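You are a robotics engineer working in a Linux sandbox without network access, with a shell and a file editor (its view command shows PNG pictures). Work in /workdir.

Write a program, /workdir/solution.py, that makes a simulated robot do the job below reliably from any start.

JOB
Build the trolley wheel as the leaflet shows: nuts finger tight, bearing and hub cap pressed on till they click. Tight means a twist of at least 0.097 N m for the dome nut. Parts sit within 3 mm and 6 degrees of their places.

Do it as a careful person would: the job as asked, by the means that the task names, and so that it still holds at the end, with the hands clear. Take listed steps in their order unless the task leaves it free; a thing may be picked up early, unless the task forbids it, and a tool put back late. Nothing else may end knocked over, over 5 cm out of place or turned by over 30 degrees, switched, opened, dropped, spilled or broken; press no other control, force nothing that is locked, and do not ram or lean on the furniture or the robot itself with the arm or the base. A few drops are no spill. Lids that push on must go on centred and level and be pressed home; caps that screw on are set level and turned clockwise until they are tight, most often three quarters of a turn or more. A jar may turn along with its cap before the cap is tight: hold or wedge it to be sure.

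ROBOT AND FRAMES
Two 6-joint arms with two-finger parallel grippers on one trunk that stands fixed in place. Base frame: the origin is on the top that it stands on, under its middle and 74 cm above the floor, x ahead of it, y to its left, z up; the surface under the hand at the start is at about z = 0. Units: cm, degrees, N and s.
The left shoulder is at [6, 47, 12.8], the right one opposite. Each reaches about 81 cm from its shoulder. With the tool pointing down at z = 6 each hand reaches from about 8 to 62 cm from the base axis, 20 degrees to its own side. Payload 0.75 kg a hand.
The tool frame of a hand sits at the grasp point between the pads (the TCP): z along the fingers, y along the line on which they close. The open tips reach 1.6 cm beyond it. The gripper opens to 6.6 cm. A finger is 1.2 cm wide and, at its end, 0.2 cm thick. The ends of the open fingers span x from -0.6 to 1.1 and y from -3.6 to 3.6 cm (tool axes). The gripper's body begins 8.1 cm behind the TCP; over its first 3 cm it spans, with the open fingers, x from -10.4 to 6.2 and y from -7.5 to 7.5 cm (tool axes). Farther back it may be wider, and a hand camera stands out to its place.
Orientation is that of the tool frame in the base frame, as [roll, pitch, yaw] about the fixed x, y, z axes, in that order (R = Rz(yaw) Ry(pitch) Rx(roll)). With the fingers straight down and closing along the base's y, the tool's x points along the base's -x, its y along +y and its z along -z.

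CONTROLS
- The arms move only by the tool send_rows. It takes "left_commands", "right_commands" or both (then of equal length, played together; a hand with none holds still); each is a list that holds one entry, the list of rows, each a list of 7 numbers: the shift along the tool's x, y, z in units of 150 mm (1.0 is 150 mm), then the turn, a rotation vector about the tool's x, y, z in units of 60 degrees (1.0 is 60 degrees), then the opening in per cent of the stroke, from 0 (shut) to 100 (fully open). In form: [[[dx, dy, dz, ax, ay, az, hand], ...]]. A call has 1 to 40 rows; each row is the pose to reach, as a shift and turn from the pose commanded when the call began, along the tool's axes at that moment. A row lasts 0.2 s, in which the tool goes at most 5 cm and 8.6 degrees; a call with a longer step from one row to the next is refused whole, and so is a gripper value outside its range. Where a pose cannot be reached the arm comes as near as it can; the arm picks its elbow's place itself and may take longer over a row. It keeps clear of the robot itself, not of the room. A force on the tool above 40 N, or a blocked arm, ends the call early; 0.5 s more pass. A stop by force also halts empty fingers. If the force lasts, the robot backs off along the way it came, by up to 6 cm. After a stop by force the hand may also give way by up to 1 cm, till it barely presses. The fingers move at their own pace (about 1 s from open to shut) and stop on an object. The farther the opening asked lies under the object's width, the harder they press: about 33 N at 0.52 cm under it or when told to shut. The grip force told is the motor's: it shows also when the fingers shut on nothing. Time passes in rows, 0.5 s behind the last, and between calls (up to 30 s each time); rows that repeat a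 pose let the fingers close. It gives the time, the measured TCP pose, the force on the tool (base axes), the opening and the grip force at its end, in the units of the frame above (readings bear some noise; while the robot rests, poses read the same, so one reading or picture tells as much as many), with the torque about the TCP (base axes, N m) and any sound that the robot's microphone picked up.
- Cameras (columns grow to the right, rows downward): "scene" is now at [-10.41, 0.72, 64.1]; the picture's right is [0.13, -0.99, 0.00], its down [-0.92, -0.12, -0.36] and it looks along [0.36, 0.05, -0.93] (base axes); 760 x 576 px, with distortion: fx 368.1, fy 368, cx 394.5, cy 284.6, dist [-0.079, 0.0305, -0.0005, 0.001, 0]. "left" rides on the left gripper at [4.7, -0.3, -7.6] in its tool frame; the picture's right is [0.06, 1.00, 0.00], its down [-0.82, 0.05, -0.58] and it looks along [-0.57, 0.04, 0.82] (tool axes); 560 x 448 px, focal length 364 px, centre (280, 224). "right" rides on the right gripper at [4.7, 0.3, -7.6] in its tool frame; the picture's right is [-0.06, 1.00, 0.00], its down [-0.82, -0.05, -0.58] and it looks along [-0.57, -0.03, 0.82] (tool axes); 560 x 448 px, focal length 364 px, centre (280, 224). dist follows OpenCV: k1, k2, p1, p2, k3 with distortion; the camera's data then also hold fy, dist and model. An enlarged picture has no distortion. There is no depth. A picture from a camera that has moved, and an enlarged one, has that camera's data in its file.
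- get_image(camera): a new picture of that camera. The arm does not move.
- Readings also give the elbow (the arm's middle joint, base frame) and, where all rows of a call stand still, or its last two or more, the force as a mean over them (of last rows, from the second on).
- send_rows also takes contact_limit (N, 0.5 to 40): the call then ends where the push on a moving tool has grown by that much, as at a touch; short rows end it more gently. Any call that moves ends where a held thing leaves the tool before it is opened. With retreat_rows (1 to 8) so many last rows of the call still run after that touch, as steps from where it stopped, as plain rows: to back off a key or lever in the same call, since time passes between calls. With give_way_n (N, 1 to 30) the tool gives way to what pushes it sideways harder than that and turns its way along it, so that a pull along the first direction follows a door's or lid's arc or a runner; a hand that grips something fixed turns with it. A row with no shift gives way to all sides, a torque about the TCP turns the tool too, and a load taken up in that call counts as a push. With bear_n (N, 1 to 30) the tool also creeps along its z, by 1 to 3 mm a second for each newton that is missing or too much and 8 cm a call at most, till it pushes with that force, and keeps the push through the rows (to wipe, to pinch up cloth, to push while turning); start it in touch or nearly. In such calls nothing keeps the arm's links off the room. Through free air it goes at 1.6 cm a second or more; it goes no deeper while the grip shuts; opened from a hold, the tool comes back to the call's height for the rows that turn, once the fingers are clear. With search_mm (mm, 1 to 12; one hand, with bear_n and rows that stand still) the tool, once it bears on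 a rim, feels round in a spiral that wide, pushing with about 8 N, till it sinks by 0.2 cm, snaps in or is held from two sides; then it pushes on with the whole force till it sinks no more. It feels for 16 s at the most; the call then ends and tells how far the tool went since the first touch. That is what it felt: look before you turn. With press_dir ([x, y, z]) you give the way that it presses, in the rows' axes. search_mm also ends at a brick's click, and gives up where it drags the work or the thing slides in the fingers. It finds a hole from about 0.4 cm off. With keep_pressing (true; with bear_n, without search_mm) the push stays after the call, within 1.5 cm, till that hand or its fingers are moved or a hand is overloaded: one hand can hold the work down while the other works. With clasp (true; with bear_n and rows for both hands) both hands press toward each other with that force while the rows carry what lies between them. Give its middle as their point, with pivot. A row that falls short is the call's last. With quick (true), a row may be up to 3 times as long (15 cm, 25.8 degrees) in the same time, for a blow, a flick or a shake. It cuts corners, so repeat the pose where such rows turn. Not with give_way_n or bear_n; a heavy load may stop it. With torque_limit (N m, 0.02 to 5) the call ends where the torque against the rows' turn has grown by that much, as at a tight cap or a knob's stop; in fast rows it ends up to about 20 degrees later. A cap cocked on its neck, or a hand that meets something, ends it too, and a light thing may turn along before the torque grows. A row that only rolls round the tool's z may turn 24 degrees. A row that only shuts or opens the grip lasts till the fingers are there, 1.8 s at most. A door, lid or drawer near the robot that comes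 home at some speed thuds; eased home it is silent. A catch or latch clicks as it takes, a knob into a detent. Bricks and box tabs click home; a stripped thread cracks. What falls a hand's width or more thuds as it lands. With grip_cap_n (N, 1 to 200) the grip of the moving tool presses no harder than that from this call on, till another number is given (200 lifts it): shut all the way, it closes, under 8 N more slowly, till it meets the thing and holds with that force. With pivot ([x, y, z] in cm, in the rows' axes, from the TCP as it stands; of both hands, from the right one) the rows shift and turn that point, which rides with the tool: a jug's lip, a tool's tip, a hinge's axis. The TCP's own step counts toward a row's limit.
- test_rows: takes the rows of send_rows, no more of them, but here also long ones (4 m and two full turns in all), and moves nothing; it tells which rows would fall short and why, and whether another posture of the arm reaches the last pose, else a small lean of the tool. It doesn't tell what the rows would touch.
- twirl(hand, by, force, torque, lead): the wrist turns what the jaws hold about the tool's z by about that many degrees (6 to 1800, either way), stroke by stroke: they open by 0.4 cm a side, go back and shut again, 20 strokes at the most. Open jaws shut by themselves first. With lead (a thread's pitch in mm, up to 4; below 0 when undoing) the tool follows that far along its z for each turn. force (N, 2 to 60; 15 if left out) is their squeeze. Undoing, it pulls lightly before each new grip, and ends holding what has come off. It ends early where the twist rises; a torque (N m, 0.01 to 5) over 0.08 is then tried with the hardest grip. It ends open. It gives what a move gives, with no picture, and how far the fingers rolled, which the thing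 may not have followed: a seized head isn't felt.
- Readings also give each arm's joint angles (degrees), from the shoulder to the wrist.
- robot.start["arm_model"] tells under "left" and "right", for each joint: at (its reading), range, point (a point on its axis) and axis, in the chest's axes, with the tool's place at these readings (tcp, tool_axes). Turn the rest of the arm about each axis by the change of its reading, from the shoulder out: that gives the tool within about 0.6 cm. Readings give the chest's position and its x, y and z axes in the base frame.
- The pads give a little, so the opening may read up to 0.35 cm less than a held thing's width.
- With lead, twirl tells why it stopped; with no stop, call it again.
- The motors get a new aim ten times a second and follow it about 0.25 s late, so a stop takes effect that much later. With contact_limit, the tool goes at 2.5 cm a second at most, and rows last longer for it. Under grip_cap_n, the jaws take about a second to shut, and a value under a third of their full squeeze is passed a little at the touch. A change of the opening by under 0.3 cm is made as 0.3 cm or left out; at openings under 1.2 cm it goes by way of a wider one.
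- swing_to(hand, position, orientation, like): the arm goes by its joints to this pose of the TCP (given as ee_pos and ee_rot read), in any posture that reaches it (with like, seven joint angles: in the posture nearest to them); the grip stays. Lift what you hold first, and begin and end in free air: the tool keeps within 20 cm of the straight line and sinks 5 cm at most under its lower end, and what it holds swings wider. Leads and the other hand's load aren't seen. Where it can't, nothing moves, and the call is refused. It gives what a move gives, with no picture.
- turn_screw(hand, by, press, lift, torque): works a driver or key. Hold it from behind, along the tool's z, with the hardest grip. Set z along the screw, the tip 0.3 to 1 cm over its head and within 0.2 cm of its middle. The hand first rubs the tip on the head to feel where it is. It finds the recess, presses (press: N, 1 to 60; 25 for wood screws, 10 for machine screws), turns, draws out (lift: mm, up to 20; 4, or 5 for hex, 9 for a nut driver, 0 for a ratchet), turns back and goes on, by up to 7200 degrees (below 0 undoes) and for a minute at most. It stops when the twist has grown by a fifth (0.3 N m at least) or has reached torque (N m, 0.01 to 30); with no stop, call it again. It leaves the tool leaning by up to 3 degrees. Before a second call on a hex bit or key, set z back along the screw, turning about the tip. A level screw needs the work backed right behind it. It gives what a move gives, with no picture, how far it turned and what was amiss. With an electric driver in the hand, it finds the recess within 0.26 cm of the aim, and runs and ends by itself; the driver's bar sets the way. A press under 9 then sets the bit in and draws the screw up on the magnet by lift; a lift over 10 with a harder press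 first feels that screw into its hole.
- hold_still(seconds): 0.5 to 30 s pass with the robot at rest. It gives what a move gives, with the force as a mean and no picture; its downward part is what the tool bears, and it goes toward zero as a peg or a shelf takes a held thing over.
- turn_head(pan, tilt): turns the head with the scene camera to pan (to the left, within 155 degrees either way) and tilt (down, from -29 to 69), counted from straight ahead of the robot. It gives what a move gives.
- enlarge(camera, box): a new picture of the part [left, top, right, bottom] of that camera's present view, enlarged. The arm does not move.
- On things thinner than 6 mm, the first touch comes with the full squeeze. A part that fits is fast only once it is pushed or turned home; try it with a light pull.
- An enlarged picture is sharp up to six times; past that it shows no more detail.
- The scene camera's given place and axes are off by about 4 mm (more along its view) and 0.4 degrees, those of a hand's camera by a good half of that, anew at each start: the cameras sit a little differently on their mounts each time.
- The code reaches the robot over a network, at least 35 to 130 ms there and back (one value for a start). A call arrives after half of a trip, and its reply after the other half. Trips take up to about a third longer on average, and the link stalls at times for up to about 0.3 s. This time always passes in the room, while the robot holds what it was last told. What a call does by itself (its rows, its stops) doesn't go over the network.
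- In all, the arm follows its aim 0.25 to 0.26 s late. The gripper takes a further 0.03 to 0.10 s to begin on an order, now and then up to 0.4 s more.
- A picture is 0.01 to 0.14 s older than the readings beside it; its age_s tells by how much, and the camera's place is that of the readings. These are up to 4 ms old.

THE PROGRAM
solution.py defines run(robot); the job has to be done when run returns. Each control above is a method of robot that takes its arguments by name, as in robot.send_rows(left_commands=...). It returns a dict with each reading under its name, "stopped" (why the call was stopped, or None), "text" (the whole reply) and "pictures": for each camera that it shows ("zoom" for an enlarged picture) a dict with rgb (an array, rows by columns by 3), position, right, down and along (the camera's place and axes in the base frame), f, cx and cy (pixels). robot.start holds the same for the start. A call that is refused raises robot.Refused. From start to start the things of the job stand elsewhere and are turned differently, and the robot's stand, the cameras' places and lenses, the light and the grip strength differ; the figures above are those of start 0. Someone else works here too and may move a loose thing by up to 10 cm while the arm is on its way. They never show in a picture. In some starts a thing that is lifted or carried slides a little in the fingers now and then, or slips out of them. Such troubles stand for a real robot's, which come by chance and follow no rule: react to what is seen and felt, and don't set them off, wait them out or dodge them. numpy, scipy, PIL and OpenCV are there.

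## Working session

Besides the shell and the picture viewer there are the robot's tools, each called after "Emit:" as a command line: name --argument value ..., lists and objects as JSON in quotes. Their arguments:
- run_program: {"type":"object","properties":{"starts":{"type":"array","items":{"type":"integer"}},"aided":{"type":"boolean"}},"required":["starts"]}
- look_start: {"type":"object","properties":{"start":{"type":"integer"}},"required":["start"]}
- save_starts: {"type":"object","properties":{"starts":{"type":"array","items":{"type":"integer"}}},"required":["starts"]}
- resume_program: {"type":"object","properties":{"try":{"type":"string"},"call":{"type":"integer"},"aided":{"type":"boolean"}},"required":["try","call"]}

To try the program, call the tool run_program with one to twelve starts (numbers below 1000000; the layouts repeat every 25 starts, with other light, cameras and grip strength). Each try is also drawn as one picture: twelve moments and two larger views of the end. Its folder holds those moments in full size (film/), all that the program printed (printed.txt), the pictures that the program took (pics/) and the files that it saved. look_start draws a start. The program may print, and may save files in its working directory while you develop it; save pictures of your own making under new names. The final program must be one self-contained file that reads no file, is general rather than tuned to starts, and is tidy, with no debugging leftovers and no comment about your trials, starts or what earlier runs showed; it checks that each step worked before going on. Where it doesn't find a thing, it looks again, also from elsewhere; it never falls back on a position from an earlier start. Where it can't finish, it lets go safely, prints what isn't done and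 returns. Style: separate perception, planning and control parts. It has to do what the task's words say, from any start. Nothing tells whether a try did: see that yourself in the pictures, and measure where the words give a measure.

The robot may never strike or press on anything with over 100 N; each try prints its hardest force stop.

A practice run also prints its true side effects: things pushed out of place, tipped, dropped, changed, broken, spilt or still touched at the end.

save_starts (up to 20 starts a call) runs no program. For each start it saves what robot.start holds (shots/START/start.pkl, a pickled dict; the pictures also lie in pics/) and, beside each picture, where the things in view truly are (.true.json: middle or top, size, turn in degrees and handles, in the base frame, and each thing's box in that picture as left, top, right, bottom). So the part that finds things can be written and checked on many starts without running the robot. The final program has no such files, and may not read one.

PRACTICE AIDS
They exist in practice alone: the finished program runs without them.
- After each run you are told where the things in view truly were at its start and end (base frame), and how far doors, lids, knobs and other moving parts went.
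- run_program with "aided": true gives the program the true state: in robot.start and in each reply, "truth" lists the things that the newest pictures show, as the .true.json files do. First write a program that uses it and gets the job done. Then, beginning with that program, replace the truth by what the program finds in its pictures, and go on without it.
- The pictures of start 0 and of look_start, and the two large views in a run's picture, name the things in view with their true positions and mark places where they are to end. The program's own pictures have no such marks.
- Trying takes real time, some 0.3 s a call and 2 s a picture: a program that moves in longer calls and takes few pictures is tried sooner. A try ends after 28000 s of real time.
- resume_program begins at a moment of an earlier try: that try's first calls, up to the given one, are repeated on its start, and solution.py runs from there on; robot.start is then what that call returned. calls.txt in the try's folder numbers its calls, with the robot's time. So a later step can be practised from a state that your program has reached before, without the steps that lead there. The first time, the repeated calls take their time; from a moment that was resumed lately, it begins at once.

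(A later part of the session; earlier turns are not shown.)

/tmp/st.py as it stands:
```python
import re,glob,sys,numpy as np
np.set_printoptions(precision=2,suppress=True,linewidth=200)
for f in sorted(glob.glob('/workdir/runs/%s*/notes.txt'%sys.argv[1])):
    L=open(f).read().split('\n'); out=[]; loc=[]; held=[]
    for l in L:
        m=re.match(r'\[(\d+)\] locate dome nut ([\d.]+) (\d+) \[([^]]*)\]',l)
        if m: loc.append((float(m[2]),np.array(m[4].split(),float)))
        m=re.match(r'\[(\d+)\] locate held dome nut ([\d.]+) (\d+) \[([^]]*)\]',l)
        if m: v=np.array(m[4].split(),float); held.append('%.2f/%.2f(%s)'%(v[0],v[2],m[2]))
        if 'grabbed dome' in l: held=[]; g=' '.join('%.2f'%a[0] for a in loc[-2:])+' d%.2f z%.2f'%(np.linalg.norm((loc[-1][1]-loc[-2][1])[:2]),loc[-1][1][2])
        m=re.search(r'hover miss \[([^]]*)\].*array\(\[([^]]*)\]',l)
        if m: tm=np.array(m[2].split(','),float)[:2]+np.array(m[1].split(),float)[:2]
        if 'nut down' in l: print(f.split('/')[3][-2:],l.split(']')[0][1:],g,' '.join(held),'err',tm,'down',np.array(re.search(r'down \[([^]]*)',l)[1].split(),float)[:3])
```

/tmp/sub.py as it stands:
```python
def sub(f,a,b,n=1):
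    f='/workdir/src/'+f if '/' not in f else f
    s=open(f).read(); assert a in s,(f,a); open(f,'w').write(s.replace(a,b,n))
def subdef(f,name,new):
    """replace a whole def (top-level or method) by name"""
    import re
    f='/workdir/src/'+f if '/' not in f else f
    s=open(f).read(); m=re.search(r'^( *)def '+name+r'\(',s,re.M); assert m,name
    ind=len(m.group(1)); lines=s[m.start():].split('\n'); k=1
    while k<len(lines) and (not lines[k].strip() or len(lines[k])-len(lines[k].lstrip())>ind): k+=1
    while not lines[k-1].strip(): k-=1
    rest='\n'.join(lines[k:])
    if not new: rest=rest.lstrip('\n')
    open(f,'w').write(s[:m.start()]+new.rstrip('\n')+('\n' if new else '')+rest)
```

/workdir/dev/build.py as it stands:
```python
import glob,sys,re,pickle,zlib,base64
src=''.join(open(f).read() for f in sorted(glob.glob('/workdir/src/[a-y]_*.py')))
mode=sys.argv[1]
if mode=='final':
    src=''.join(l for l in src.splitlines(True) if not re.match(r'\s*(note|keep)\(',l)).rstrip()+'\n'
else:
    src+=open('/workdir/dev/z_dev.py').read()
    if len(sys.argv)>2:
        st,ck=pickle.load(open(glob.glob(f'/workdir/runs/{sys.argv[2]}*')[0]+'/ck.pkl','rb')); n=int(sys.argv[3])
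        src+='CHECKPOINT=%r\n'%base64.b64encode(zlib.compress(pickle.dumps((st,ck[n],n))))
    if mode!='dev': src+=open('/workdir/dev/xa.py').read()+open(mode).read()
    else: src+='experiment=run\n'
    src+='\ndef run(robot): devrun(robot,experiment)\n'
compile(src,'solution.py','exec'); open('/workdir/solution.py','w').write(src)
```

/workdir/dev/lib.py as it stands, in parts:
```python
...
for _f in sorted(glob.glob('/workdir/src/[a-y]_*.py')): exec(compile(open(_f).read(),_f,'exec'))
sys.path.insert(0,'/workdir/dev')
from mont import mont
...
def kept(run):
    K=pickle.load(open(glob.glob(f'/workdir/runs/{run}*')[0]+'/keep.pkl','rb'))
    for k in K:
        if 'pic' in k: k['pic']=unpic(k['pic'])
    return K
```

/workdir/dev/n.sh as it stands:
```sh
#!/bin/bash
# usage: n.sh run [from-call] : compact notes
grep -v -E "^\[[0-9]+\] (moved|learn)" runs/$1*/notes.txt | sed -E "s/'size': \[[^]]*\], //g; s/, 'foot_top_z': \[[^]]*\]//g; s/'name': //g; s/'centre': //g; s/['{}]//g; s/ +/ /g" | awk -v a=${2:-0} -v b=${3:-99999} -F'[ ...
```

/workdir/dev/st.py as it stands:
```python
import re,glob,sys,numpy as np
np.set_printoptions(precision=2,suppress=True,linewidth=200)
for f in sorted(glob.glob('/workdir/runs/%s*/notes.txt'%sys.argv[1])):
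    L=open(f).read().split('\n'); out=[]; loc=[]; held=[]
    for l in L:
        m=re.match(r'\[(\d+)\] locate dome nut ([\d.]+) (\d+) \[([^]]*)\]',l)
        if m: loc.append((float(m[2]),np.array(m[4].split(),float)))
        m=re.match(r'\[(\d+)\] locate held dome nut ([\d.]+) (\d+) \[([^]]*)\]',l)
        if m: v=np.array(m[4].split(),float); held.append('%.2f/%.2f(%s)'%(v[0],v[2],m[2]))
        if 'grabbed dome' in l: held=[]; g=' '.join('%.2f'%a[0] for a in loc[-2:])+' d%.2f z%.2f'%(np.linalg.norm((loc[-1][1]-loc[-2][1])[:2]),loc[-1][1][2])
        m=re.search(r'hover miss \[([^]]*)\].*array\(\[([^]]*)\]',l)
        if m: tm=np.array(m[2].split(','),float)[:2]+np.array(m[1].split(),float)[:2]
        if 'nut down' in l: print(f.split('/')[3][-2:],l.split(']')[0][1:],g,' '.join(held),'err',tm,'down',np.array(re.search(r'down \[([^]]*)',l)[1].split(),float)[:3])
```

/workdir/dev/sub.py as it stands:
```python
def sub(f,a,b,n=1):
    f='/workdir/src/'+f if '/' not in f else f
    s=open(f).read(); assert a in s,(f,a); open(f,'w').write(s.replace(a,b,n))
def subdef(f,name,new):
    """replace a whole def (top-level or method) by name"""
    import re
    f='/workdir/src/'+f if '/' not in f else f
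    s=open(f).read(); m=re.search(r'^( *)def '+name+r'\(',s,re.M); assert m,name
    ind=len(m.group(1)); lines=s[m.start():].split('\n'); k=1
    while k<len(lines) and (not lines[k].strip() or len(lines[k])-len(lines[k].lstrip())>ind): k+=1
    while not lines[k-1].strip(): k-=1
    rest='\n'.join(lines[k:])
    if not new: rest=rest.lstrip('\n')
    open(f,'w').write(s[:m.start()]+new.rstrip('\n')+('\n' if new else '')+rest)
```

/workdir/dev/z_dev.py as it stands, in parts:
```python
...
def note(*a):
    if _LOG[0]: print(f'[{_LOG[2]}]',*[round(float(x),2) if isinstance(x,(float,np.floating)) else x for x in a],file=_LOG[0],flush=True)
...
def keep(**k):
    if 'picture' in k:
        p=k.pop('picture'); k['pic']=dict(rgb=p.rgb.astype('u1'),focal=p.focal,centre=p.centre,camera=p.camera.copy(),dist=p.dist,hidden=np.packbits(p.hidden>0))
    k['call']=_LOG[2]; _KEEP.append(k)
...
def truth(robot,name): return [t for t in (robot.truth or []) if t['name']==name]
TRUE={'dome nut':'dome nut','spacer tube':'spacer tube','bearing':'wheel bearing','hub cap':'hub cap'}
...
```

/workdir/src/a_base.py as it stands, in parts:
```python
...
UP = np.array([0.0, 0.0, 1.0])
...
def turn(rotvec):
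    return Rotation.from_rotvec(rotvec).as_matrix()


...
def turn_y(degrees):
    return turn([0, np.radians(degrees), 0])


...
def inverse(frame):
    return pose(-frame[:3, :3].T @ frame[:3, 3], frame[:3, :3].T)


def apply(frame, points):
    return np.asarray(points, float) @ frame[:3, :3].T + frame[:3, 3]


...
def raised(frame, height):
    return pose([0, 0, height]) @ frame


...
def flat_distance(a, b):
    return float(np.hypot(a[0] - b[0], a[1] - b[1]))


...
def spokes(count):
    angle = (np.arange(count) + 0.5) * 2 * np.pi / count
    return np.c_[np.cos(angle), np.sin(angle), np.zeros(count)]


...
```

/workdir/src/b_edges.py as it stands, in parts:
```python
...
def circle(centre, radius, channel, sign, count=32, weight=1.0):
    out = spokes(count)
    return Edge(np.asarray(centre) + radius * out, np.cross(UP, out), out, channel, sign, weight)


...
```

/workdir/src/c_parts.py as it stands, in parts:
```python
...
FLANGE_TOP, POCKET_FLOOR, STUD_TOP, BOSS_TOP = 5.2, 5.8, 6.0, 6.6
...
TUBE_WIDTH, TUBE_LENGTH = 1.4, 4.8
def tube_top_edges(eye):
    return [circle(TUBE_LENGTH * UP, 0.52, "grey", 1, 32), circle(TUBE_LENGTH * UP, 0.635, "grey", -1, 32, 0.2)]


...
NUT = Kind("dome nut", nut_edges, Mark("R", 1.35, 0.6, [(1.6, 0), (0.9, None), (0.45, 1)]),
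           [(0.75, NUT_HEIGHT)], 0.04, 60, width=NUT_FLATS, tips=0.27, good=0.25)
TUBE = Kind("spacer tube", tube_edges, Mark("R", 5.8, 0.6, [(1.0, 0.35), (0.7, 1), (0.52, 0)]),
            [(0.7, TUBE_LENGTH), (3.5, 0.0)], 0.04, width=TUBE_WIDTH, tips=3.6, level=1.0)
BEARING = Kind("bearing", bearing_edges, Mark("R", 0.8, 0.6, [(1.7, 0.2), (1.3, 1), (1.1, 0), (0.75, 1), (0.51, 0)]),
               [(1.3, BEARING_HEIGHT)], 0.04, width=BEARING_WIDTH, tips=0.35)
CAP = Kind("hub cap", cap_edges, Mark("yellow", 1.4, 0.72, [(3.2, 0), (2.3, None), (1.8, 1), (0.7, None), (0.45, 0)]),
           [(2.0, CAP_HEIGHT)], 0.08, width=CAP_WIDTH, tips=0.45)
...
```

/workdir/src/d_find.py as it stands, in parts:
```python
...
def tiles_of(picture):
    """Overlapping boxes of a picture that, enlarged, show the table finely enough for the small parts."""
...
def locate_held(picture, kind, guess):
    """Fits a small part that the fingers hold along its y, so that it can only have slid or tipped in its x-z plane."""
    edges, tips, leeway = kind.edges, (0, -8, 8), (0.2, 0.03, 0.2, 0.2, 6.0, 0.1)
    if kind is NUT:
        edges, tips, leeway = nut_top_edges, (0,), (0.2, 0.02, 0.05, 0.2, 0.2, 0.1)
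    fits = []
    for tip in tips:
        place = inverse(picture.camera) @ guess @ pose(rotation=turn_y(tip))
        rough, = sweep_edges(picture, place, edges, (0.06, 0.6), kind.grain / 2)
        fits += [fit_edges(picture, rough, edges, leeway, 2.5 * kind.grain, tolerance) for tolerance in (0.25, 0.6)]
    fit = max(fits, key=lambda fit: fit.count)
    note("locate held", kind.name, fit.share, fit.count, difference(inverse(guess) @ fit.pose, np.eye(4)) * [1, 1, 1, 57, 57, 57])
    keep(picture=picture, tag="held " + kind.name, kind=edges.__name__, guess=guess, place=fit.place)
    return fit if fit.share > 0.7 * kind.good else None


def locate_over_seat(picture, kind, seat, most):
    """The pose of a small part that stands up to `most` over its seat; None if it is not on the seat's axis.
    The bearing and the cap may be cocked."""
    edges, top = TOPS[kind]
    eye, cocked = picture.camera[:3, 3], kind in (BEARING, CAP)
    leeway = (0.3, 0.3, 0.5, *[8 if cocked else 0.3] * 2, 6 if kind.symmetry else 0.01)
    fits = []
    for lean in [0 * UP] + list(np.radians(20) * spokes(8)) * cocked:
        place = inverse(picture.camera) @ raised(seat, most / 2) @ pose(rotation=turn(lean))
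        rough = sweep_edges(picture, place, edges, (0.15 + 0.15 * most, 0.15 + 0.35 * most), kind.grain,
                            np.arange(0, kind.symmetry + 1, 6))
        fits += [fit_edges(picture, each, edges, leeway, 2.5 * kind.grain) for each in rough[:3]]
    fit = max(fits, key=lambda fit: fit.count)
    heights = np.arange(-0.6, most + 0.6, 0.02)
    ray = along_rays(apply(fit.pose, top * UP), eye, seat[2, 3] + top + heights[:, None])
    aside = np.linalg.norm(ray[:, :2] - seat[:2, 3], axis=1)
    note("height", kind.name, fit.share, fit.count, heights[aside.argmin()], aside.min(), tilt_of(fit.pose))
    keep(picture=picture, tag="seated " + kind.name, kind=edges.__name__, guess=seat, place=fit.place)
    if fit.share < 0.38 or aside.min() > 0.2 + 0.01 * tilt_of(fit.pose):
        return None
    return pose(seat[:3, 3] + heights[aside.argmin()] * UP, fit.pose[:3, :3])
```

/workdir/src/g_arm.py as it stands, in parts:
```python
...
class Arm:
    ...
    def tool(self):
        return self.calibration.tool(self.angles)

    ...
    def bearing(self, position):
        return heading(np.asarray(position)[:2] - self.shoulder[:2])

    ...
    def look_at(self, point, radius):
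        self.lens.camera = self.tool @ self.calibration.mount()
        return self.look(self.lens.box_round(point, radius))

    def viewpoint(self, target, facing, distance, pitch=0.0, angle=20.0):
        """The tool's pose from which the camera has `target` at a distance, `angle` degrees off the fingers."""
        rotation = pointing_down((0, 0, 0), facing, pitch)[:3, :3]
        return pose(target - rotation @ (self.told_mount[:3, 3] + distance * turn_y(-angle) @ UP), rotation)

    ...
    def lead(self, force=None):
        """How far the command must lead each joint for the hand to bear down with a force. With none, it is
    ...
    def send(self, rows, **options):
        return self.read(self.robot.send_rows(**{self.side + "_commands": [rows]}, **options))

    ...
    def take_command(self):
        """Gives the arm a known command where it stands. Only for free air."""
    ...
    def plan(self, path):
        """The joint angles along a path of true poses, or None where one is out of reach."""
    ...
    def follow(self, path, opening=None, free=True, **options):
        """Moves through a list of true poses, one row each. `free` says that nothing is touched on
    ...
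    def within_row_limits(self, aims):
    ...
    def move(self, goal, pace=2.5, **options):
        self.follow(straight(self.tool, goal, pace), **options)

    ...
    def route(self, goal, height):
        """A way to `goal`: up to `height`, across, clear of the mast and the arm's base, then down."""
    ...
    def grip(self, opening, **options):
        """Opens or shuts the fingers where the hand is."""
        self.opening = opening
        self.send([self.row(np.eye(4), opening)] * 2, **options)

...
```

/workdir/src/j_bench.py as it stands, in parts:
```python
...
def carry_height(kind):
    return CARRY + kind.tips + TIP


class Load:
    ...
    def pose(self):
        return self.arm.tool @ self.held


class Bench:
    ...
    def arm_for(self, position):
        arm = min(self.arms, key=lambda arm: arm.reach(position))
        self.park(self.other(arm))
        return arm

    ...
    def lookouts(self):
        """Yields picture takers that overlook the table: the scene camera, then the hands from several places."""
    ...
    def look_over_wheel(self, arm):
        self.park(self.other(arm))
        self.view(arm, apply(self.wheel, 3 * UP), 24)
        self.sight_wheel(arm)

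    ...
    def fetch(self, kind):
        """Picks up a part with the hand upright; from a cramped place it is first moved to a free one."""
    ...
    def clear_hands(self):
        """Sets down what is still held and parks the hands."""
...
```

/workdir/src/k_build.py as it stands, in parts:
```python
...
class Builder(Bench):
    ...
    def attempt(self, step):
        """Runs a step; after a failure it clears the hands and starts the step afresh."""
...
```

```bash
cd /workdir && cat > /tmp/c2.py <<'E'
import sys; sys.path.insert(0,'/workdir/dev')
from sub import *
sub('/workdir/src/c_parts.py','circle(TUBE_LENGTH * UP, 0.52, "grey", 1, 32), circle(TUBE_LENGTH * UP, 0.635, "grey", -1, 32, 0.2)','circle(TUBE_LENGTH * UP, 0.51, "grey", 1, 32), circle(TUBE_LENGTH * UP, 0.634, "grey", -1, 32, 0.2)')
sub('/workdir/src/d_find.py','''    for lean in [0 * UP] + list(np.radians(20) * spokes(8)) * cocked:
        place = inverse(picture.camera) @ raised(seat, most / 2) @ pose(rotation=turn(lean))
''','''    starts = [pose(height * UP) for height in np.arange(0.1, most, 0.5)]
    starts += [pose(0.5 * UP, turn(lean)) for lean in np.radians(20) * spokes(8) if cocked]
    for start in starts:
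        place = inverse(picture.camera) @ seat @ start
''')
sub('/workdir/src/d_find.py','''    fits = []
    starts = [pose(height''','''    starts = [pose(height''')
sub('/workdir/src/d_find.py','''if cocked]
    for start in starts:''','''if cocked]
    fits = []
    for start in starts:''')
E
python3 /tmp/c2.py; cat > /tmp/t3.py <<'E'
import sys,time; sys.path.insert(0,'/workdir/dev')
import lib
from lib import *
L=[]; lib.note=lambda *a: L.append(a)
out={}
for run in sorted(glob.glob('/workdir/runs/031_start*')+glob.glob('/workdir/runs/028_start*')):
    run=run.split('/')[-1]; K=kept(run)
    for kind,most in ((TUBE,2.5),(NUT,.8),(BEARING,1.2),(CAP,1.2)):
        for k in K:
            if k.get('tag')=='seated '+kind.name:
                locate_over_seat(k['pic'],kind,k['guess'],most); out.setdefault(kind.name,[]).append(L[-1][2:])
for n,v in out.items():
    v=np.array(v); print(n,len(v)); print(' share',np.sort(v[:,0])[:16]); print(' height',np.percentile(v[:,2],[0,5,25,50,75,95,100])); print(' aside',np.sort(v[:,3])[-6:])
E
python3 /tmp/t3.py
```

```text
spacer tube 37
 share [0.98 1.   1.   1.   1.   1.   1.   1.   1.   1.   1.   1.   1.   1.   1.   1.  ]
 height [-0.1  -0.06  0.    0.06  0.08  0.14  0.14]
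 aside [0.05 0.05 0.06 0.07 0.07 0.08]
dome nut 99
 share [0.16 0.17 0.2  0.46 0.47 0.47 0.48 0.48 0.48 0.49 0.5  0.5  0.51 0.53 0.53 0.54]
 height [-0.46 -0.12 -0.08 -0.04  0.04  0.12  1.22]
 aside [0.08 0.08 0.09 0.1  0.26 0.28]
bearing 45
 share [0.68 0.71 0.71 0.72 0.72 0.72 0.73 0.74 0.74 0.75 0.75 0.75 0.76 0.76 0.76 0.76]
 height [-0.02  0.    0.02  0.08  0.14  0.44  0.44]
 aside [0.02 0.02 0.02 0.03 0.03 0.03]
hub cap 37
 share [0.88 0.88 0.89 0.89 0.9  0.9  0.9  0.91 0.91 0.92 0.92 0.93 0.93 0.94 0.94 0.95]
 height [0.   0.   0.02 0.08 0.14 0.3  0.58]
 aside [0.02 0.02 0.02 0.03 0.03 0.08]
```

```bash
cd /workdir && W=190 dev/n.sh 031_start110 95 135 | head -40;  W=190 dev/n.sh 031_start110 452 470; W=190 dev/n.sh 031_start102 410 428; W=190 dev/n.sh 031_start105 585 612
```

```text
[95] locate outer half 0.8 244 [17.23 -3.58 8.64] 56.19 0.59
[95] watched [ 0.01 -0.16 -2.12] [-0.4 -0.44 -0.77]
[102] locate outer half 0.79 241 [17.23 -3.81 6.5 ] 55.45 0.1
[102] watched [0.01 0.08 0.02] [-0.1 -0.03 -0.03]
[105] locate outer half 0.79 240 [17.28 -3.78 6.39] 55.48 0.42
[105] watched [-0.05 0.04 0.13] [ 0.42 0.01 -0.07]
[108] locate outer half 0.79 241 [17.24 -3.67 6.59] 55.58 0.09
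[108] watched [-0. -0.07 -0.07] [-0.09 -0.03 -0.16]
[113] locate outer half 0.79 239 [17.22 -3.75 6.45] 55.71 0.14
[113] watched [0.02 0.02 0.07] [-0.13 0.07 -0.29]
[114] outer down 2.6 [ 0.1 -0. -0.01 -0. 0. 0. ] [0.3, 3.1, 3.0]
[115] outer down 1.0 [ 0.08 0.02 0.22 0.01 -0. -0.01] [2.8, 3.6, 6.3]
[116] outer down 0.0 [ 0.16 0.07 1.01 0.02 -0.01 -0.01] [3.4, 3.9, 20.5]
[117] TEXT send_rows bear_n: 6, search_mm: 3.0 [the right tool went since the first touch: [-0.31, -0.15, -0.16]]
[117] searched [-0.14 -0.09 0.83 0. -0.01 -0.02]
[117] FAILURE the outer half does not go down over the studs
[129] chose 0.01 [ 18.62 -26.79 15.86] 0.67 0.0
[131] locate outer half 1.0 303 [ 20.03 -23.91 0.1 ] 38.69 0.12
[132] chose 0.0 [ 20.16 -23.7 4.55] 0.0 0.0
[134] locate outer half 0.96 237 [ 20.07 -24. 0.03] 38.43 0.33
[452] locate held dome nut 0.56 14 [-0.01 -0.02 -0.02 -0.01 0. -0. ]
[453] locate wheel 1.0 154 [16.33 -4.56 0.01] -36.71 0.32
[461] refine 0.75 91 [-0.17 -0.43 -0.05 0.06 -0.05 -0.32]
[462] locate held dome nut 0.28 7 [-0.08 0. -0.08 -0.01 0. -0. ]
[462] hover miss [-0.28 -0.4 0.02] [-0.16 0.22 -0.05] (true, array([0.15, 0.51, 6.8 ]), 1)
[465] refine 0.73 82 [-0.07 -0.02 0.02 0.13 -0.05 -0.63]
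[466] locate held dome nut 0.26 7 [ 0.23 0.02 0.17 -0. -0. -0. ]
[466] FAILURE the dome nut has slid in the fingers
[411] locate wheel 0.85 207 [20.48 -0.75 -0.01] -27.09 0.01
[412] height dome nut 0.54 27 0.1 0.05 0.01
[412] (nut, [15.7, 1.3, 6.1], 0, rel, -166, wheel, [19.2, -0.4], -26.0)
[412] ===== the dome nuts
[413] chose 0.01 [ 0.65 -20.41 9.96] 0.6 0.0
[415] locate dome nut 0.35 32 [ 1.05 -19.41 0.04] -0.39 0.02
[416] chose 0.22 [ 1.05 -19.39 1.85] 19.49 0.0
[418] locate dome nut 0.37 31 [ 1.22 -19.49 -0.26] 1.27 0.02
[422] grabbed dome nut [-0. 0. 1.83] 1.19
[424] chose 0.1 [22.26 2.72 8.14] -8.97 0.0
[426] locate held dome nut 0.61 17 [0.3 0. 0.24 0.01 0. 0. ]
[426] FAILURE the dome nut has slid in the fingers
[586] chose 0.23 [ 14.51 -10.64 8.82] 20.43 0.0
[588] locate held bearing 0.71 87 [ 0.08 0. -0.04 -0.02 0.03 0. ]
[589] locate wheel 1.0 163 [ 14.47 -10.99 0.06] -37.76 0.19
[597] refine 1.0 137 [ 0.07 -0.03 -0.09 0.13 -0.02 -0.13]
[598] locate held bearing 0.64 79 [ 0.08 0. -0.06 -0.01 0.07 0. ]
[598] hover miss [ 0.05 -0.02 -0.11] [-0.04 0.12 0.03] (true, array([0. , 0. , 7.5]), 0)
[599] set on [-0.03 0.02 -0.48 0. -0. -0. ] (true, array([0. , 0. , 6.9]), 0)
[600] started [-0.03 -0.05 -0.67 -0. 0. -0. ] (true, array([0. , 0.1, 6.7]), 9)
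[601] started [-0.03 -0.05 -0.68 -0. -0. -0. ] (true, array([0. , 0.1, 6.7]), 9)
[605] chose 0.0 [ 13.91 -14.74 14. ] 0.44 0.0
[607] locate wheel 0.78 185 [ 14.51 -11.03 -0. ] -37.86 0.05
[608] height bearing 0.68 93 0.44 0.02 13.2
[608] (true, array([0.1, 0.1, 6.6]), 13)
[609] chose 0.19 [ 14.49 -10.72 9.48] 16.93 0.0
[611] locate wheel 0.87 194 [ 14.45 -11. 0.02] -37.72 0.11
```

```bash
cd /workdir && for k in "dome nut" "spacer tube" "bearing" "hub cap"; do echo "$k"; grep -h "locate held $k" runs/031*/notes.txt | sed "s/.*$k //; s/[][]//g" | python3 -c "
import sys,numpy as np; np.set_printoptions(precision=2,suppress=True,linewidth=200)
v=np.array([[float(x) for x in l.split()] for l in sys.stdin]); print(len(v),'share',np.sort(v[:,0])[:14],'count',np.sort(v[:,1])[:8]); print(' x',np.percentile(v[:,2],[0,2,10,50,90,98,100]),' z',np.percentile(v[:,4],[0,2,10,50,90,98,100]),'tip',np.percentile(v[:,6],[0,50,100]))"; done; python3 dev/st.py 031 | tail -30
```

```text
dome nut
147 share [0.19 0.19 0.25 0.26 0.28 0.32 0.33 0.35 0.36 0.36 0.37 0.39 0.4  0.41] count [5. 5. 6. 7. 7. 8. 9. 9.]
 x [-0.15 -0.09 -0.07  0.01  0.11  0.16  0.3 ]  z [-0.11 -0.09 -0.05  0.01  0.1   0.15  0.24] tip [0. 0. 0.]
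spacer tube
35 share [0.48 0.54 0.58 0.62 0.62 0.63 0.64 0.65 0.65 0.67 0.69 0.69 0.69 0.7 ] count [33. 40. 43. 44. 45. 45. 46. 47.]
 x [-0.09 -0.09 -0.07  0.    0.06  0.09  0.1 ]  z [-0.15 -0.15 -0.02  0.05  0.23  0.26  0.27] tip [-0.36  0.29  1.19]
bearing
34 share [0.61 0.61 0.61 0.62 0.62 0.62 0.64 0.64 0.64 0.65 0.65 0.65 0.65 0.65] count [72. 72. 73. 73. 74. 75. 75. 75.]
 x [-0.07 -0.07 -0.03  0.03  0.08  0.13  0.14]  z [-0.1  -0.09 -0.09  0.01  0.07  0.07  0.08] tip [-0.48 -0.17  0.59]
hub cap
25 share [0.87 0.88 0.89 0.91 0.92 0.92 0.92 0.92 0.94 0.95 0.95 0.95 0.96 0.96] count [68. 70. 71. 72. 72. 73. 73. 73.]
 x [-0.05 -0.03 -0.01  0.03  0.08  0.09  0.09]  z [-0.13 -0.13 -0.12  0.07  0.11  0.13  0.14] tip [-0.6  -0.1   0.32]
04 483 0.74 0.62 d0.02 z0.13 0.01/0.00(0.58) 0.02/0.02(0.56) 0.02/0.02(0.52) err [-0.03 -0.16] down [ 0.05 -0.01  0.03]
04 588 0.67 0.52 d0.05 z0.06 0.01/0.03(0.7) -0.01/0.00(0.65) -0.01/0.01(0.65) err [0.06 0.05] down [-0.05 -0.02  0.01]
05 175 0.73 0.65 d0.08 z0.00 -0.00/-0.00(0.89) 0.02/0.01(0.78) 0.02/0.01(0.81) err [0.   0.09] down [ 0.06 -0.    0.18]
05 286 0.59 0.61 d0.08 z-0.00 -0.03/-0.04(0.52) -0.01/-0.02(0.48) -0.05/-0.05(0.56) err [0.   0.06] down [-0.04 -0.07  0.23]
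05 365 0.73 0.78 d0.10 z0.01 0.00/-0.02(0.68) 0.03/0.01(0.78) err [0.05 0.07] down [-0.01 -0.08  0.2 ]
05 454 0.61 0.63 d0.06 z-0.11 -0.03/-0.04(0.46) 0.01/-0.02(0.19) 0.01/-0.02(0.19) err [-0.02  0.09] down [-0.02  0.    0.26]
06 203 0.61 0.73 d0.04 z0.12 -0.08/-0.06(0.8) -0.08/-0.06(0.92) -0.07/-0.06(0.92) -0.08/-0.06(0.96) -0.08/-0.07(0.92) err [-0.03 -0.14] down [ 0.02 -0.03  0.2 ]
06 319 0.39 0.52 d0.05 z0.05 -0.08/-0.08(0.36) -0.15/-0.11(0.25) err [0.13 0.04] down [0.04 0.03 0.26]
06 416 0.84 0.67 d0.03 z-0.01 0.03/0.03(0.77) 0.00/0.02(0.81) 0.00/0.02(0.77) err [-0.01  0.01] down [0.07 0.04 0.12]
06 547 0.59 0.62 d0.04 z0.03 0.04/0.04(0.69) -0.00/0.03(0.73) 0.00/0.01(0.59) 0.00/0.02(0.59) err [ 0.02 -0.08] down [-0.04  0.02  0.06]
07 194 0.40 0.52 d0.06 z0.01 0.01/0.01(0.48) 0.01/0.02(0.48) 0.01/0.02(0.41) 0.01/0.02(0.44) 0.01/0.02(0.37) err [-0.07 -0.09] down [-0.02 -0.03  0.08]
07 310 0.31 0.46 d0.31 z-0.15 0.14/0.11(0.57) 0.15/0.11(0.67) 0.16/0.13(0.64) 0.14/0.11(0.57) 0.14/0.11(0.54) err [-0.02 -0.01] down [0.04 0.03 0.07]
07 422 0.59 0.72 d0.04 z0.09 0.11/0.11(0.73) 0.09/0.09(0.41) 0.09/0.09(0.33) err [-0.01  0.06] down [ 0.02 -0.05  0.04]
07 567 0.52 0.72 d0.01 z0.11 -0.01/-0.02(0.96) -0.00/-0.02(0.62) -0.00/-0.02(0.65) -0.00/-0.02(0.69) err [-0.02  0.08] down [-0.05 -0.01  0.11]
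08 154 0.60 0.49 d0.13 z0.21 0.15/0.13(0.57) 0.16/0.15(0.56) 0.16/0.15(0.44) err [-0.11  0.09] down [-0.   -0.03 -0.07]
08 277 0.67 0.66 d0.13 z0.20 0.00/0.01(0.56) -0.00/-0.01(0.52) -0.00/-0.01(0.56) -0.00/-0.01(0.52) err [ 0.08 -0.03] down [-0.    0.08  0.05]
08 370 0.45 0.62 d0.14 z0.24 -0.07/-0.05(0.54) -0.13/-0.09(0.88) -0.13/-0.09(0.88) err [ 0.05 -0.08] down [0.02 0.   0.12]
08 490 0.38 0.66 d0.02 z0.14 -0.03/-0.01(0.59) -0.01/-0.01(0.48) 0.00/0.01(0.67) 0.01/0.01(0.69) err [-0.03  0.  ] down [-0.03  0.01  0.02]
09 169 0.67 0.70 d0.05 z0.13 -0.09/-0.09(0.92) -0.08/-0.06(0.85) -0.07/-0.05(0.88) -0.07/-0.05(0.96) err [-0.05 -0.06] down [-0.03  0.03  0.19]
09 266 0.67 0.57 d0.04 z-0.02 0.03/0.03(0.8) -0.00/0.02(0.62) -0.04/-0.03(0.92) err [0.   0.01] down [-0.01  0.02  0.19]
09 362 0.47 0.55 d0.04 z0.10 -0.02/-0.02(0.8) -0.03/-0.01(0.6) -0.04/-0.03(0.58) err [-0.11  0.01] down [-0.02 -0.05  0.08]
09 469 0.63 0.67 d0.06 z0.07 0.04/0.01(0.58) -0.00/0.02(0.62) 0.01/0.01(0.59) -0.01/0.02(0.65) err [-0.04 -0.03] down [-0.03 -0.06  0.07]
10 206 0.67 0.69 d0.01 z0.01 0.05/0.02(0.5) 0.04/0.03(0.54) 0.05/0.03(0.62) 0.05/0.02(0.5) err [-0.04  0.08] down [ 0.05 -0.06  0.26]
10 295 0.78 0.72 d0.01 z-0.01 0.02/0.00(0.62) 0.03/0.01(0.5) err [-0.04  0.02] down [0.06 0.04 0.21]
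10 385 0.64 0.68 d0.08 z-0.07 0.02/0.00(0.48) 0.02/0.01(0.4) err [0.01 0.04] down [0.05 0.   0.23]
10 508 0.63 0.78 d0.04 z0.02 0.01/-0.01(0.88) 0.05/0.03(0.54) 0.05/0.03(0.64) err [ 0.07 -0.06] down [ 0.02 -0.07  0.17]
11 171 0.60 0.65 d0.04 z-0.02 0.01/-0.00(0.35) 0.01/-0.01(0.36) 0.01/-0.01(0.32) err [ 0.01 -0.08] down [0.01 0.   0.21]
11 258 0.59 0.67 d0.08 z-0.05 -0.01/-0.03(0.76) -0.03/-0.03(0.46) -0.01/-0.03(0.54) err [ 0.   -0.16] down [-0.06  0.05  0.19]
11 355 0.68 0.74 d0.04 z-0.06 -0.01/-0.03(0.64) -0.07/-0.05(0.72) -0.07/-0.05(0.72) err [-0.1  -0.07] down [-0.04  0.03  0.19]
11 472 0.64 0.65 d0.04 z-0.01 -0.02/-0.02(0.58) -0.01/-0.03(0.65) err [-0.05 -0.05] down [ 0.01 -0.04  0.18]
```

```bash
cd /workdir; cat > dev/x11.py <<'E'
def small(robot): return [t for t in robot.truth if t['name'] in TRUE.values()]
def experiment(robot):
    b=Builder(robot); rng=np.random.default_rng(int(abs(truth(robot,'studded rim half')[0]['yaw'])))
    for s in (b.prepare,b.make_room,b.fit_tyre,b.fit_outer_half): b.attempt(s)
    b.look_over_wheel(b.witness); b.moved=False
    for i,kind in enumerate((NUT,NUT,NUT,NUT,TUBE,BEARING,CAP)):
        try:
            if not b.spots[kind]: continue
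            arm=b.fetch(kind).arm; h=carry_height(kind)
            view=arm.viewpoint(apply(b.wheel,FLANGE_TOP*UP),arm.bearing(b.wheel[:3,3]),20,angle=18); view=raised(view,max(0,h-view[2,3]))
            path=arm.route(view,h); targets=arm.plan(path); n=int(len(path)*rng.uniform(.25,1))
            if i in (1,3):
                n=min(n,4); arm.follow(path[:n]); arm.move(arm.tool@pose(rotation=turn_y(35))); arm.grip(kind.width+1.5)
            else:
                if arm.aim is None: arm.take_command()
                aims=[t+arm.lead() for t in targets]; pre=len(arm.within_row_limits(aims[:max(n,1)])); aims=arm.within_row_limits(aims)[:40]
                rows=arm.rows(aims,0)
                for r in rows[pre-1:]: r[6]=100*(kind.width+1)/6.6
                arm.opening=kind.width+1; arm.send(rows); arm.aim=None
            note('DROP',i,kind.name,path[n-1][:3,3],b.wheel[:3,3]); b.load=None
            b.robot.hold_still(seconds=2)
        except Failure as f: note('FAILURE',f); b.clear_hands()
    seen={}
    for look in b.lookouts():
        whole=look(); keep(picture=whole,tag='whole',truth=robot.truth)
        for t in small(robot): seen[(t['name'],tuple(np.round(t['centre'][:2])))]=t
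        if len(_KEEP) and sum(k.get('tag')=='whole' for k in _KEEP) in (1,2,3):
            for box in tiles_of(whole): keep(picture=look(box),tag='tile')
        if sum(k.get('tag')=='whole' for k in _KEEP)>=3: break
    for t in seen.values():
        note('END',t['name'],t['centre'],t['tilt'],t['yaw'],round(flat_distance(t['centre'],b.wheel[:3,3]),1))
        if t['tilt']>8 or t['centre'][2]>3.5:
            c=np.array(t['centre'])
            try:
                arm=b.arm_for(c)
                for d,tw in ((18,0),(14,50)):
                    b.view(arm,c,d,tw); keep(picture=arm.look_at(c,4.5),tag='close',t=t,truth=robot.truth,wheel=b.wheel)
            except Failure as f: note('FAILURE',f)
E
python3 dev/build.py dev/x11.py
```

```text
(no output)
```

Emit:
run_program --starts '[125,126,127,128,129,130,132,134]' --aided true

```text
start 125: the program ran to its end; ended at 472 s after 383 calls; force stops 0; side effects: none; picture: runs/032_start125/film.png
truly, at the start (base frame, cm): studded rim half middle [14.0, -4.4, 3.0], turned -72.0 degrees; trolley tyre middle [15.8, 26.0, 2.5], turned -75.0 degrees; outer rim half middle [26.3, -23.2, 2.0], turned -21.0 degrees; spacer tube middle [20.7, -36.3, 3.4], turned -108.0 degrees; dome nut middle [5.2, -18.9, 0.9], turned -51.0 degrees; dome nut middle [3.8, -15.4, 0.9], turned -106.0 degrees; dome nut middle [3.8, -25.2, 0.9], turned -83.0 degrees; dome nut middle [12.8, -28.2, 0.9], turned -91.0 degrees; wheel bearing middle [9.8, -22.6, 0.4], turned -104.0 degrees; hub cap middle [9.8, -33.7, 0.7], turned -110.0 degrees; leaflet middle [49.1, 4.0, 13.3], turned -79.0 degrees; peg block middle [20.7, -36.3, 1.2], turned -108.0 degrees
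truly, at the end (base frame, cm): studded rim half middle [16.5, -4.9, 3.0], turned -72.0 degrees; trolley tyre middle [16.5, -4.9, 2.6], turned -54.0 degrees; outer rim half middle [16.5, -4.9, 4.6], turned 17.0 degrees; spacer tube middle [20.0, -27.7, 0.7], turned -163.0 degrees; dome nut middle [4.3, -18.4, 0.7], turned -49.0 degrees; dome nut middle [0.8, -17.8, 0.7], turned 17.0 degrees; dome nut middle [3.8, -25.2, 0.9], turned -83.0 degrees; dome nut middle [12.8, -28.2, 0.9], turned -91.0 degrees; wheel bearing middle [9.3, -23.9, 0.4], turned -103.0 degrees; hub cap middle [15.0, -21.3, 0.7], turned 90.0 degrees; peg block middle [20.7, -36.3, 1.2], turned -108.0 degrees; leaflet middle [49.1, 4.0, 13.3], turned -79.0 degrees

start 126: the program ran to its end; ended at 504 s after 367 calls; force stops 0; side effects: none; picture: runs/032_start126/film.png
truly, at the start (base frame, cm): studded rim half middle [14.8, 3.1, 3.0], turned 141.0 degrees; trolley tyre middle [8.6, -23.6, 2.5], turned 92.0 degrees; outer rim half middle [3.9, 21.3, 2.0], turned 127.0 degrees; spacer tube middle [17.8, 37.0, 3.4], turned 102.0 degrees; dome nut middle [27.5, 14.3, 0.9], turned 126.0 degrees; dome nut middle [24.8, 20.5, 0.9], turned 67.0 degrees; dome nut middle [20.8, 24.5, 0.9], turned 123.0 degrees; dome nut middle [31.7, 24.9, 0.9], turned 113.0 degrees; wheel bearing middle [16.9, 14.7, 0.4], turned 89.0 degrees; hub cap middle [23.9, 29.2, 0.7], turned 86.0 degrees; peg block middle [17.8, 37.0, 1.2], turned 102.0 degrees
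truly, at the end (base frame, cm): studded rim half middle [17.1, 2.7, 3.0], turned 141.0 degrees; trolley tyre middle [17.1, 2.7, 2.6], turned 121.0 degrees; outer rim half middle [17.1, 2.7, 4.6], turned 141.0 degrees; spacer tube middle [22.7, 21.5, 0.7], turned 106.0 degrees; dome nut middle [21.9, 17.0, 0.7], turned -128.0 degrees; dome nut middle [24.6, 20.4, 0.9], turned 73.0 degrees; dome nut middle [17.3, 24.6, 0.7], turned -156.0 degrees; dome nut middle [26.7, 10.3, 0.7], turned 128.0 degrees; wheel bearing middle [17.0, 13.9, 0.4], turned -113.0 degrees; hub cap middle [26.3, 25.8, 0.7], turned 41.0 degrees; peg block middle [17.8, 37.0, 1.2], turned 102.0 degrees

start 127: the program ran to its end; ended at 490 s after 353 calls; force stops 0; side effects: none; picture: runs/032_start127/film.png
truly, at the start (base frame, cm): studded rim half middle [19.0, -0.1, 3.0], turned -24.0 degrees; trolley tyre middle [22.9, 27.3, 2.5], turned -119.0 degrees; outer rim half middle [25.8, -22.7, 2.0], turned -44.0 degrees; spacer tube middle [34.9, -36.5, 3.4], turned -58.0 degrees; dome nut middle [6.6, -20.7, 0.9], turned -61.0 degrees; dome nut middle [0.1, -19.3, 0.9], turned -58.0 degrees; dome nut middle [7.4, -15.0, 0.9], turned -110.0 degrees; dome nut middle [2.5, -32.2, 0.9], turned -90.0 degrees; wheel bearing middle [2.4, -9.7, 0.4], turned -87.0 degrees; hub cap middle [13.1, -28.6, 0.7], turned -87.0 degrees; leaflet middle [51.9, 7.3, 13.3], turned -87.0 degrees; peg block middle [34.9, -36.5, 1.2], turned -58.0 degrees
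truly, at the end (base frame, cm):

start 128: the program ran to its end; ended at 470 s after 350 calls; force stops 0; side effects: none; picture: runs/032_start128/film.png
truly, at the start (base frame, cm): studded rim half middle [22.0, -2.0, 3.0], turned -26.0 degrees; trolley tyre middle [23.3, 24.4, 2.5], turned -89.0 degrees; outer rim half middle [24.9, -20.1, 2.0], turned -52.0 degrees; spacer tube middle [26.5, -37.5, 3.4], turned -84.0 degrees; dome nut middle [4.2, -8.8, 0.9], turned -51.0 degrees; dome nut middle [5.3, -16.0, 0.9], turned -96.0 degrees; dome nut middle [7.1, -25.9, 0.9], turned -90.0 degrees; dome nut middle [11.8, -35.3, 0.9], turned -53.0 degrees; wheel bearing middle [9.4, -8.7, 0.4], turned -58.0 degrees; hub cap middle [12.8, -26.5, 0.7], turned -106.0 degrees; leaflet middle [49.7, 10.4, 13.3], turned -97.0 degrees; peg block middle [26.5, -37.5, 1.2], turned -84.0 degrees
truly, at the end (base frame, cm): studded rim half middle [22.5, -1.4, 3.0], turned -25.0 degrees; trolley tyre middle [22.6, -1.4, 2.6], turned -147.0 degrees; outer rim half middle [22.5, -1.4, 4.6], turned -25.0 degrees; spacer tube middle [27.7, -13.7, 0.7], turned -89.0 degrees; dome nut middle [11.3, -15.2, 0.7], turned -22.0 degrees; dome nut middle [4.9, -17.5, 0.9], turned -95.0 degrees; dome nut middle [9.4, -27.8, 0.7], turned -172.0 degrees; wheel bearing middle [11.8, -9.4, 0.4], turned -60.0 degrees; hub cap middle [19.9, -13.7, 0.7], turned -108.0 degrees; peg block middle [26.5, -37.5, 1.2], turned -84.0 degrees; leaflet middle [49.7, 10.4, 13.3], turned -97.0 degrees

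start 129: the program ran to its end; ended at 411 s after 320 calls; force stops 0; side effects: none; picture: runs/032_start129/film.png
truly, at the start (base frame, cm): studded rim half middle [18.1, 5.9, 3.0], turned 163.0 degrees; trolley tyre middle [21.6, -22.6, 2.5], turned 126.0 degrees; outer rim half middle [7.2, 25.2, 2.0], turned 169.0 degrees; spacer tube middle [19.7, 42.3, 3.4], turned 109.0 degrees; dome nut middle [34.2, 19.0, 0.9], turned 113.0 degrees; dome nut middle [28.6, 30.8, 0.9], turned 91.0 degrees; dome nut middle [30.2, 19.1, 0.9], turned 103.0 degrees; dome nut middle [34.7, 25.5, 0.9], turned 109.0 degrees; wheel bearing middle [17.4, 27.1, 0.4], turned 81.0 degrees; hub cap middle [29.3, 36.5, 0.7], turned 95.0 degrees; peg block middle [19.7, 42.3, 1.2], turned 109.0 degrees
truly, at the end (base frame, cm): studded rim half middle [17.8, 6.6, 3.0], turned 164.0 degrees; trolley tyre middle [17.9, 6.5, 2.6], turned 110.0 degrees; outer rim half middle [17.8, 6.6, 4.6], turned 163.0 degrees; spacer tube middle [33.3, 20.9, 0.7], turned -9.0 degrees; dome nut middle [34.7, 18.9, 0.9], turned 114.0 degrees; dome nut middle [30.8, 32.7, 0.7], turned -66.0 degrees; dome nut middle [25.7, 15.5, 0.9], turned 102.0 degrees; dome nut middle [26.4, 17.2, 0.7], turned 12.0 degrees; wheel bearing middle [17.8, 22.6, 0.4], turned 81.0 degrees; hub cap middle [22.9, 22.7, 0.7], turned 32.0 degrees; peg block middle [19.7, 42.3, 1.2], turned 109.0 degrees

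start 130: the program ran to its end; ended at 449 s after 349 calls; force stops 0; side effects: none; picture: runs/032_start130/film.png
truly, at the start (base frame, cm): studded rim half middle [13.8, -10.4, 3.0], turned -37.0 degrees; trolley tyre middle [22.4, 18.7, 2.5], turned -68.0 degrees; outer rim half middle [25.3, -32.3, 2.0], turned -64.0 degrees; spacer tube middle [28.2, -45.2, 3.4], turned -105.0 degrees; dome nut middle [1.8, -14.5, 0.9], turned -84.0 degrees; dome nut middle [12.1, -31.3, 0.9], turned -108.0 degrees; dome nut middle [9.1, -22.7, 0.9], turned -100.0 degrees; dome nut middle [8.2, -28.1, 0.9], turned -74.0 degrees; wheel bearing middle [13.2, -26.5, 0.4], turned -108.0 degrees; hub cap middle [2.3, -25.6, 0.7], turned -96.0 degrees; peg block middle [28.2, -45.2, 1.2], turned -105.0 degrees; leaflet middle [50.5, -12.4, 13.3], turned -86.0 degrees
truly, at the end (base frame, cm): studded rim half middle [13.8, -10.7, 3.0], turned -36.0 degrees; trolley tyre middle [13.8, -10.7, 2.6], turned -14.0 degrees; outer rim half middle [13.9, -10.7, 4.6], turned -126.0 degrees; spacer tube middle [24.0, -40.7, 0.7], turned -4.0 degrees; dome nut middle [2.5, -16.5, 0.9], turned -80.0 degrees; dome nut middle [9.1, -23.0, 0.9], turned -99.0 degrees; dome nut middle [11.6, -30.7, 0.7], turned 29.0 degrees; hub cap middle [10.9, -15.6, 6.2], turned -116.0 degrees; leaflet middle [50.5, -12.4, 13.3], turned -86.0 degrees

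start 132: the program ran to its end; ended at 419 s after 322 calls; force stops 0; side effects: none; picture: runs/032_start132/film.png
truly, at the start (base frame, cm): studded rim half middle [18.9, 0.5, 3.0], turned -46.0 degrees; trolley tyre middle [17.3, 24.8, 2.5], turned -79.0 degrees; outer rim half middle [25.4, -20.1, 2.0], turned -40.0 degrees; spacer tube middle [28.1, -35.0, 3.4], turned -98.0 degrees; dome nut middle [7.5, -22.0, 0.9], turned -66.0 degrees; dome nut middle [10.8, -11.7, 0.9], turned -82.0 degrees; dome nut middle [14.4, -24.3, 0.9], turned -91.0 degrees; dome nut middle [0.0, -23.6, 0.9], turned -66.0 degrees; wheel bearing middle [12.1, -17.1, 0.4], turned -72.0 degrees; hub cap middle [4.6, -28.7, 0.7], turned -104.0 degrees; peg block middle [28.1, -35.0, 1.2], turned -98.0 degrees; leaflet middle [43.5, 11.7, 13.3], turned -82.0 degrees
truly, at the end (base frame, cm): studded rim half middle [18.4, 0.5, 3.0], turned -45.0 degrees; trolley tyre middle [18.5, 0.4, 2.6], turned -122.0 degrees; outer rim half middle [18.5, 0.4, 4.6], turned -45.0 degrees; spacer tube middle [19.9, -4.4, 5.9], turned 20.0 degrees; dome nut middle [9.7, -18.1, 0.9], turned -77.0 degrees; dome nut middle [7.5, -19.8, 0.7], turned 122.0 degrees; dome nut middle [21.7, -4.8, 5.7], turned -112.0 degrees; dome nut middle [1.7, -25.7, 0.7], turned -38.0 degrees; wheel bearing middle [12.1, -17.0, 0.4], turned -77.0 degrees; hub cap middle [12.1, -13.0, 0.7], turned -118.0 degrees; peg block middle [28.1, -35.0, 1.2], turned -98.0 degrees; leaflet middle [43.5, 11.7, 13.3], turned -82.0 degrees

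start 134: the program ran to its end; ended at 305 s after 259 calls; force stops 0; side effects: none; picture: runs/032_start134/film.png
truly, at the start (base frame, cm): studded rim half middle [18.7, -4.0, 3.0], turned -30.0 degrees; trolley tyre middle [15.0, 26.6, 2.5], turned -64.0 degrees; outer rim half middle [28.3, -22.3, 2.0], turned -32.0 degrees; spacer tube middle [30.5, -34.7, 3.4], turned -90.0 degrees; dome nut middle [9.9, -22.5, 0.9], turned -93.0 degrees; dome nut middle [7.0, -25.7, 0.9], turned -90.0 degrees; dome nut middle [2.2, -26.8, 0.9], turned -70.0 degrees; dome nut middle [3.3, -16.8, 0.9], turned -57.0 degrees; wheel bearing middle [7.9, -15.5, 0.4], turned -75.0 degrees; hub cap middle [12.1, -30.9, 0.7], turned -108.0 degrees; peg block middle [30.5, -34.7, 1.2], turned -90.0 degrees; leaflet middle [47.8, 13.9, 13.3], turned -94.0 degrees
truly, at the end (base frame, cm): studded rim half middle [18.7, -4.0, 3.0], turned -30.0 degrees; trolley tyre middle [18.7, -4.0, 2.6], turned -86.0 degrees; outer rim half middle [18.7, -4.0, 4.6], turned -30.0 degrees; spacer tube middle [25.9, -24.0, 0.7], turned 25.0 degrees; dome nut middle [9.9, -22.5, 0.9], turned -93.0 degrees; dome nut middle [7.0, -25.7, 0.9], turned -90.0 degrees; dome nut middle [2.2, -26.8, 0.9], turned -70.0 degrees; dome nut middle [4.6, -16.0, 0.9], turned -61.0 degrees; wheel bearing middle [7.9, -15.7, 0.4], turned -76.0 degrees; hub cap middle [15.7, -17.4, 0.7], turned -105.0 degrees; peg block middle [30.5, -34.8, 1.2], turned -90.0 degrees; leaflet middle [47.8, 13.9, 13.3], turned -94.0 degrees
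```

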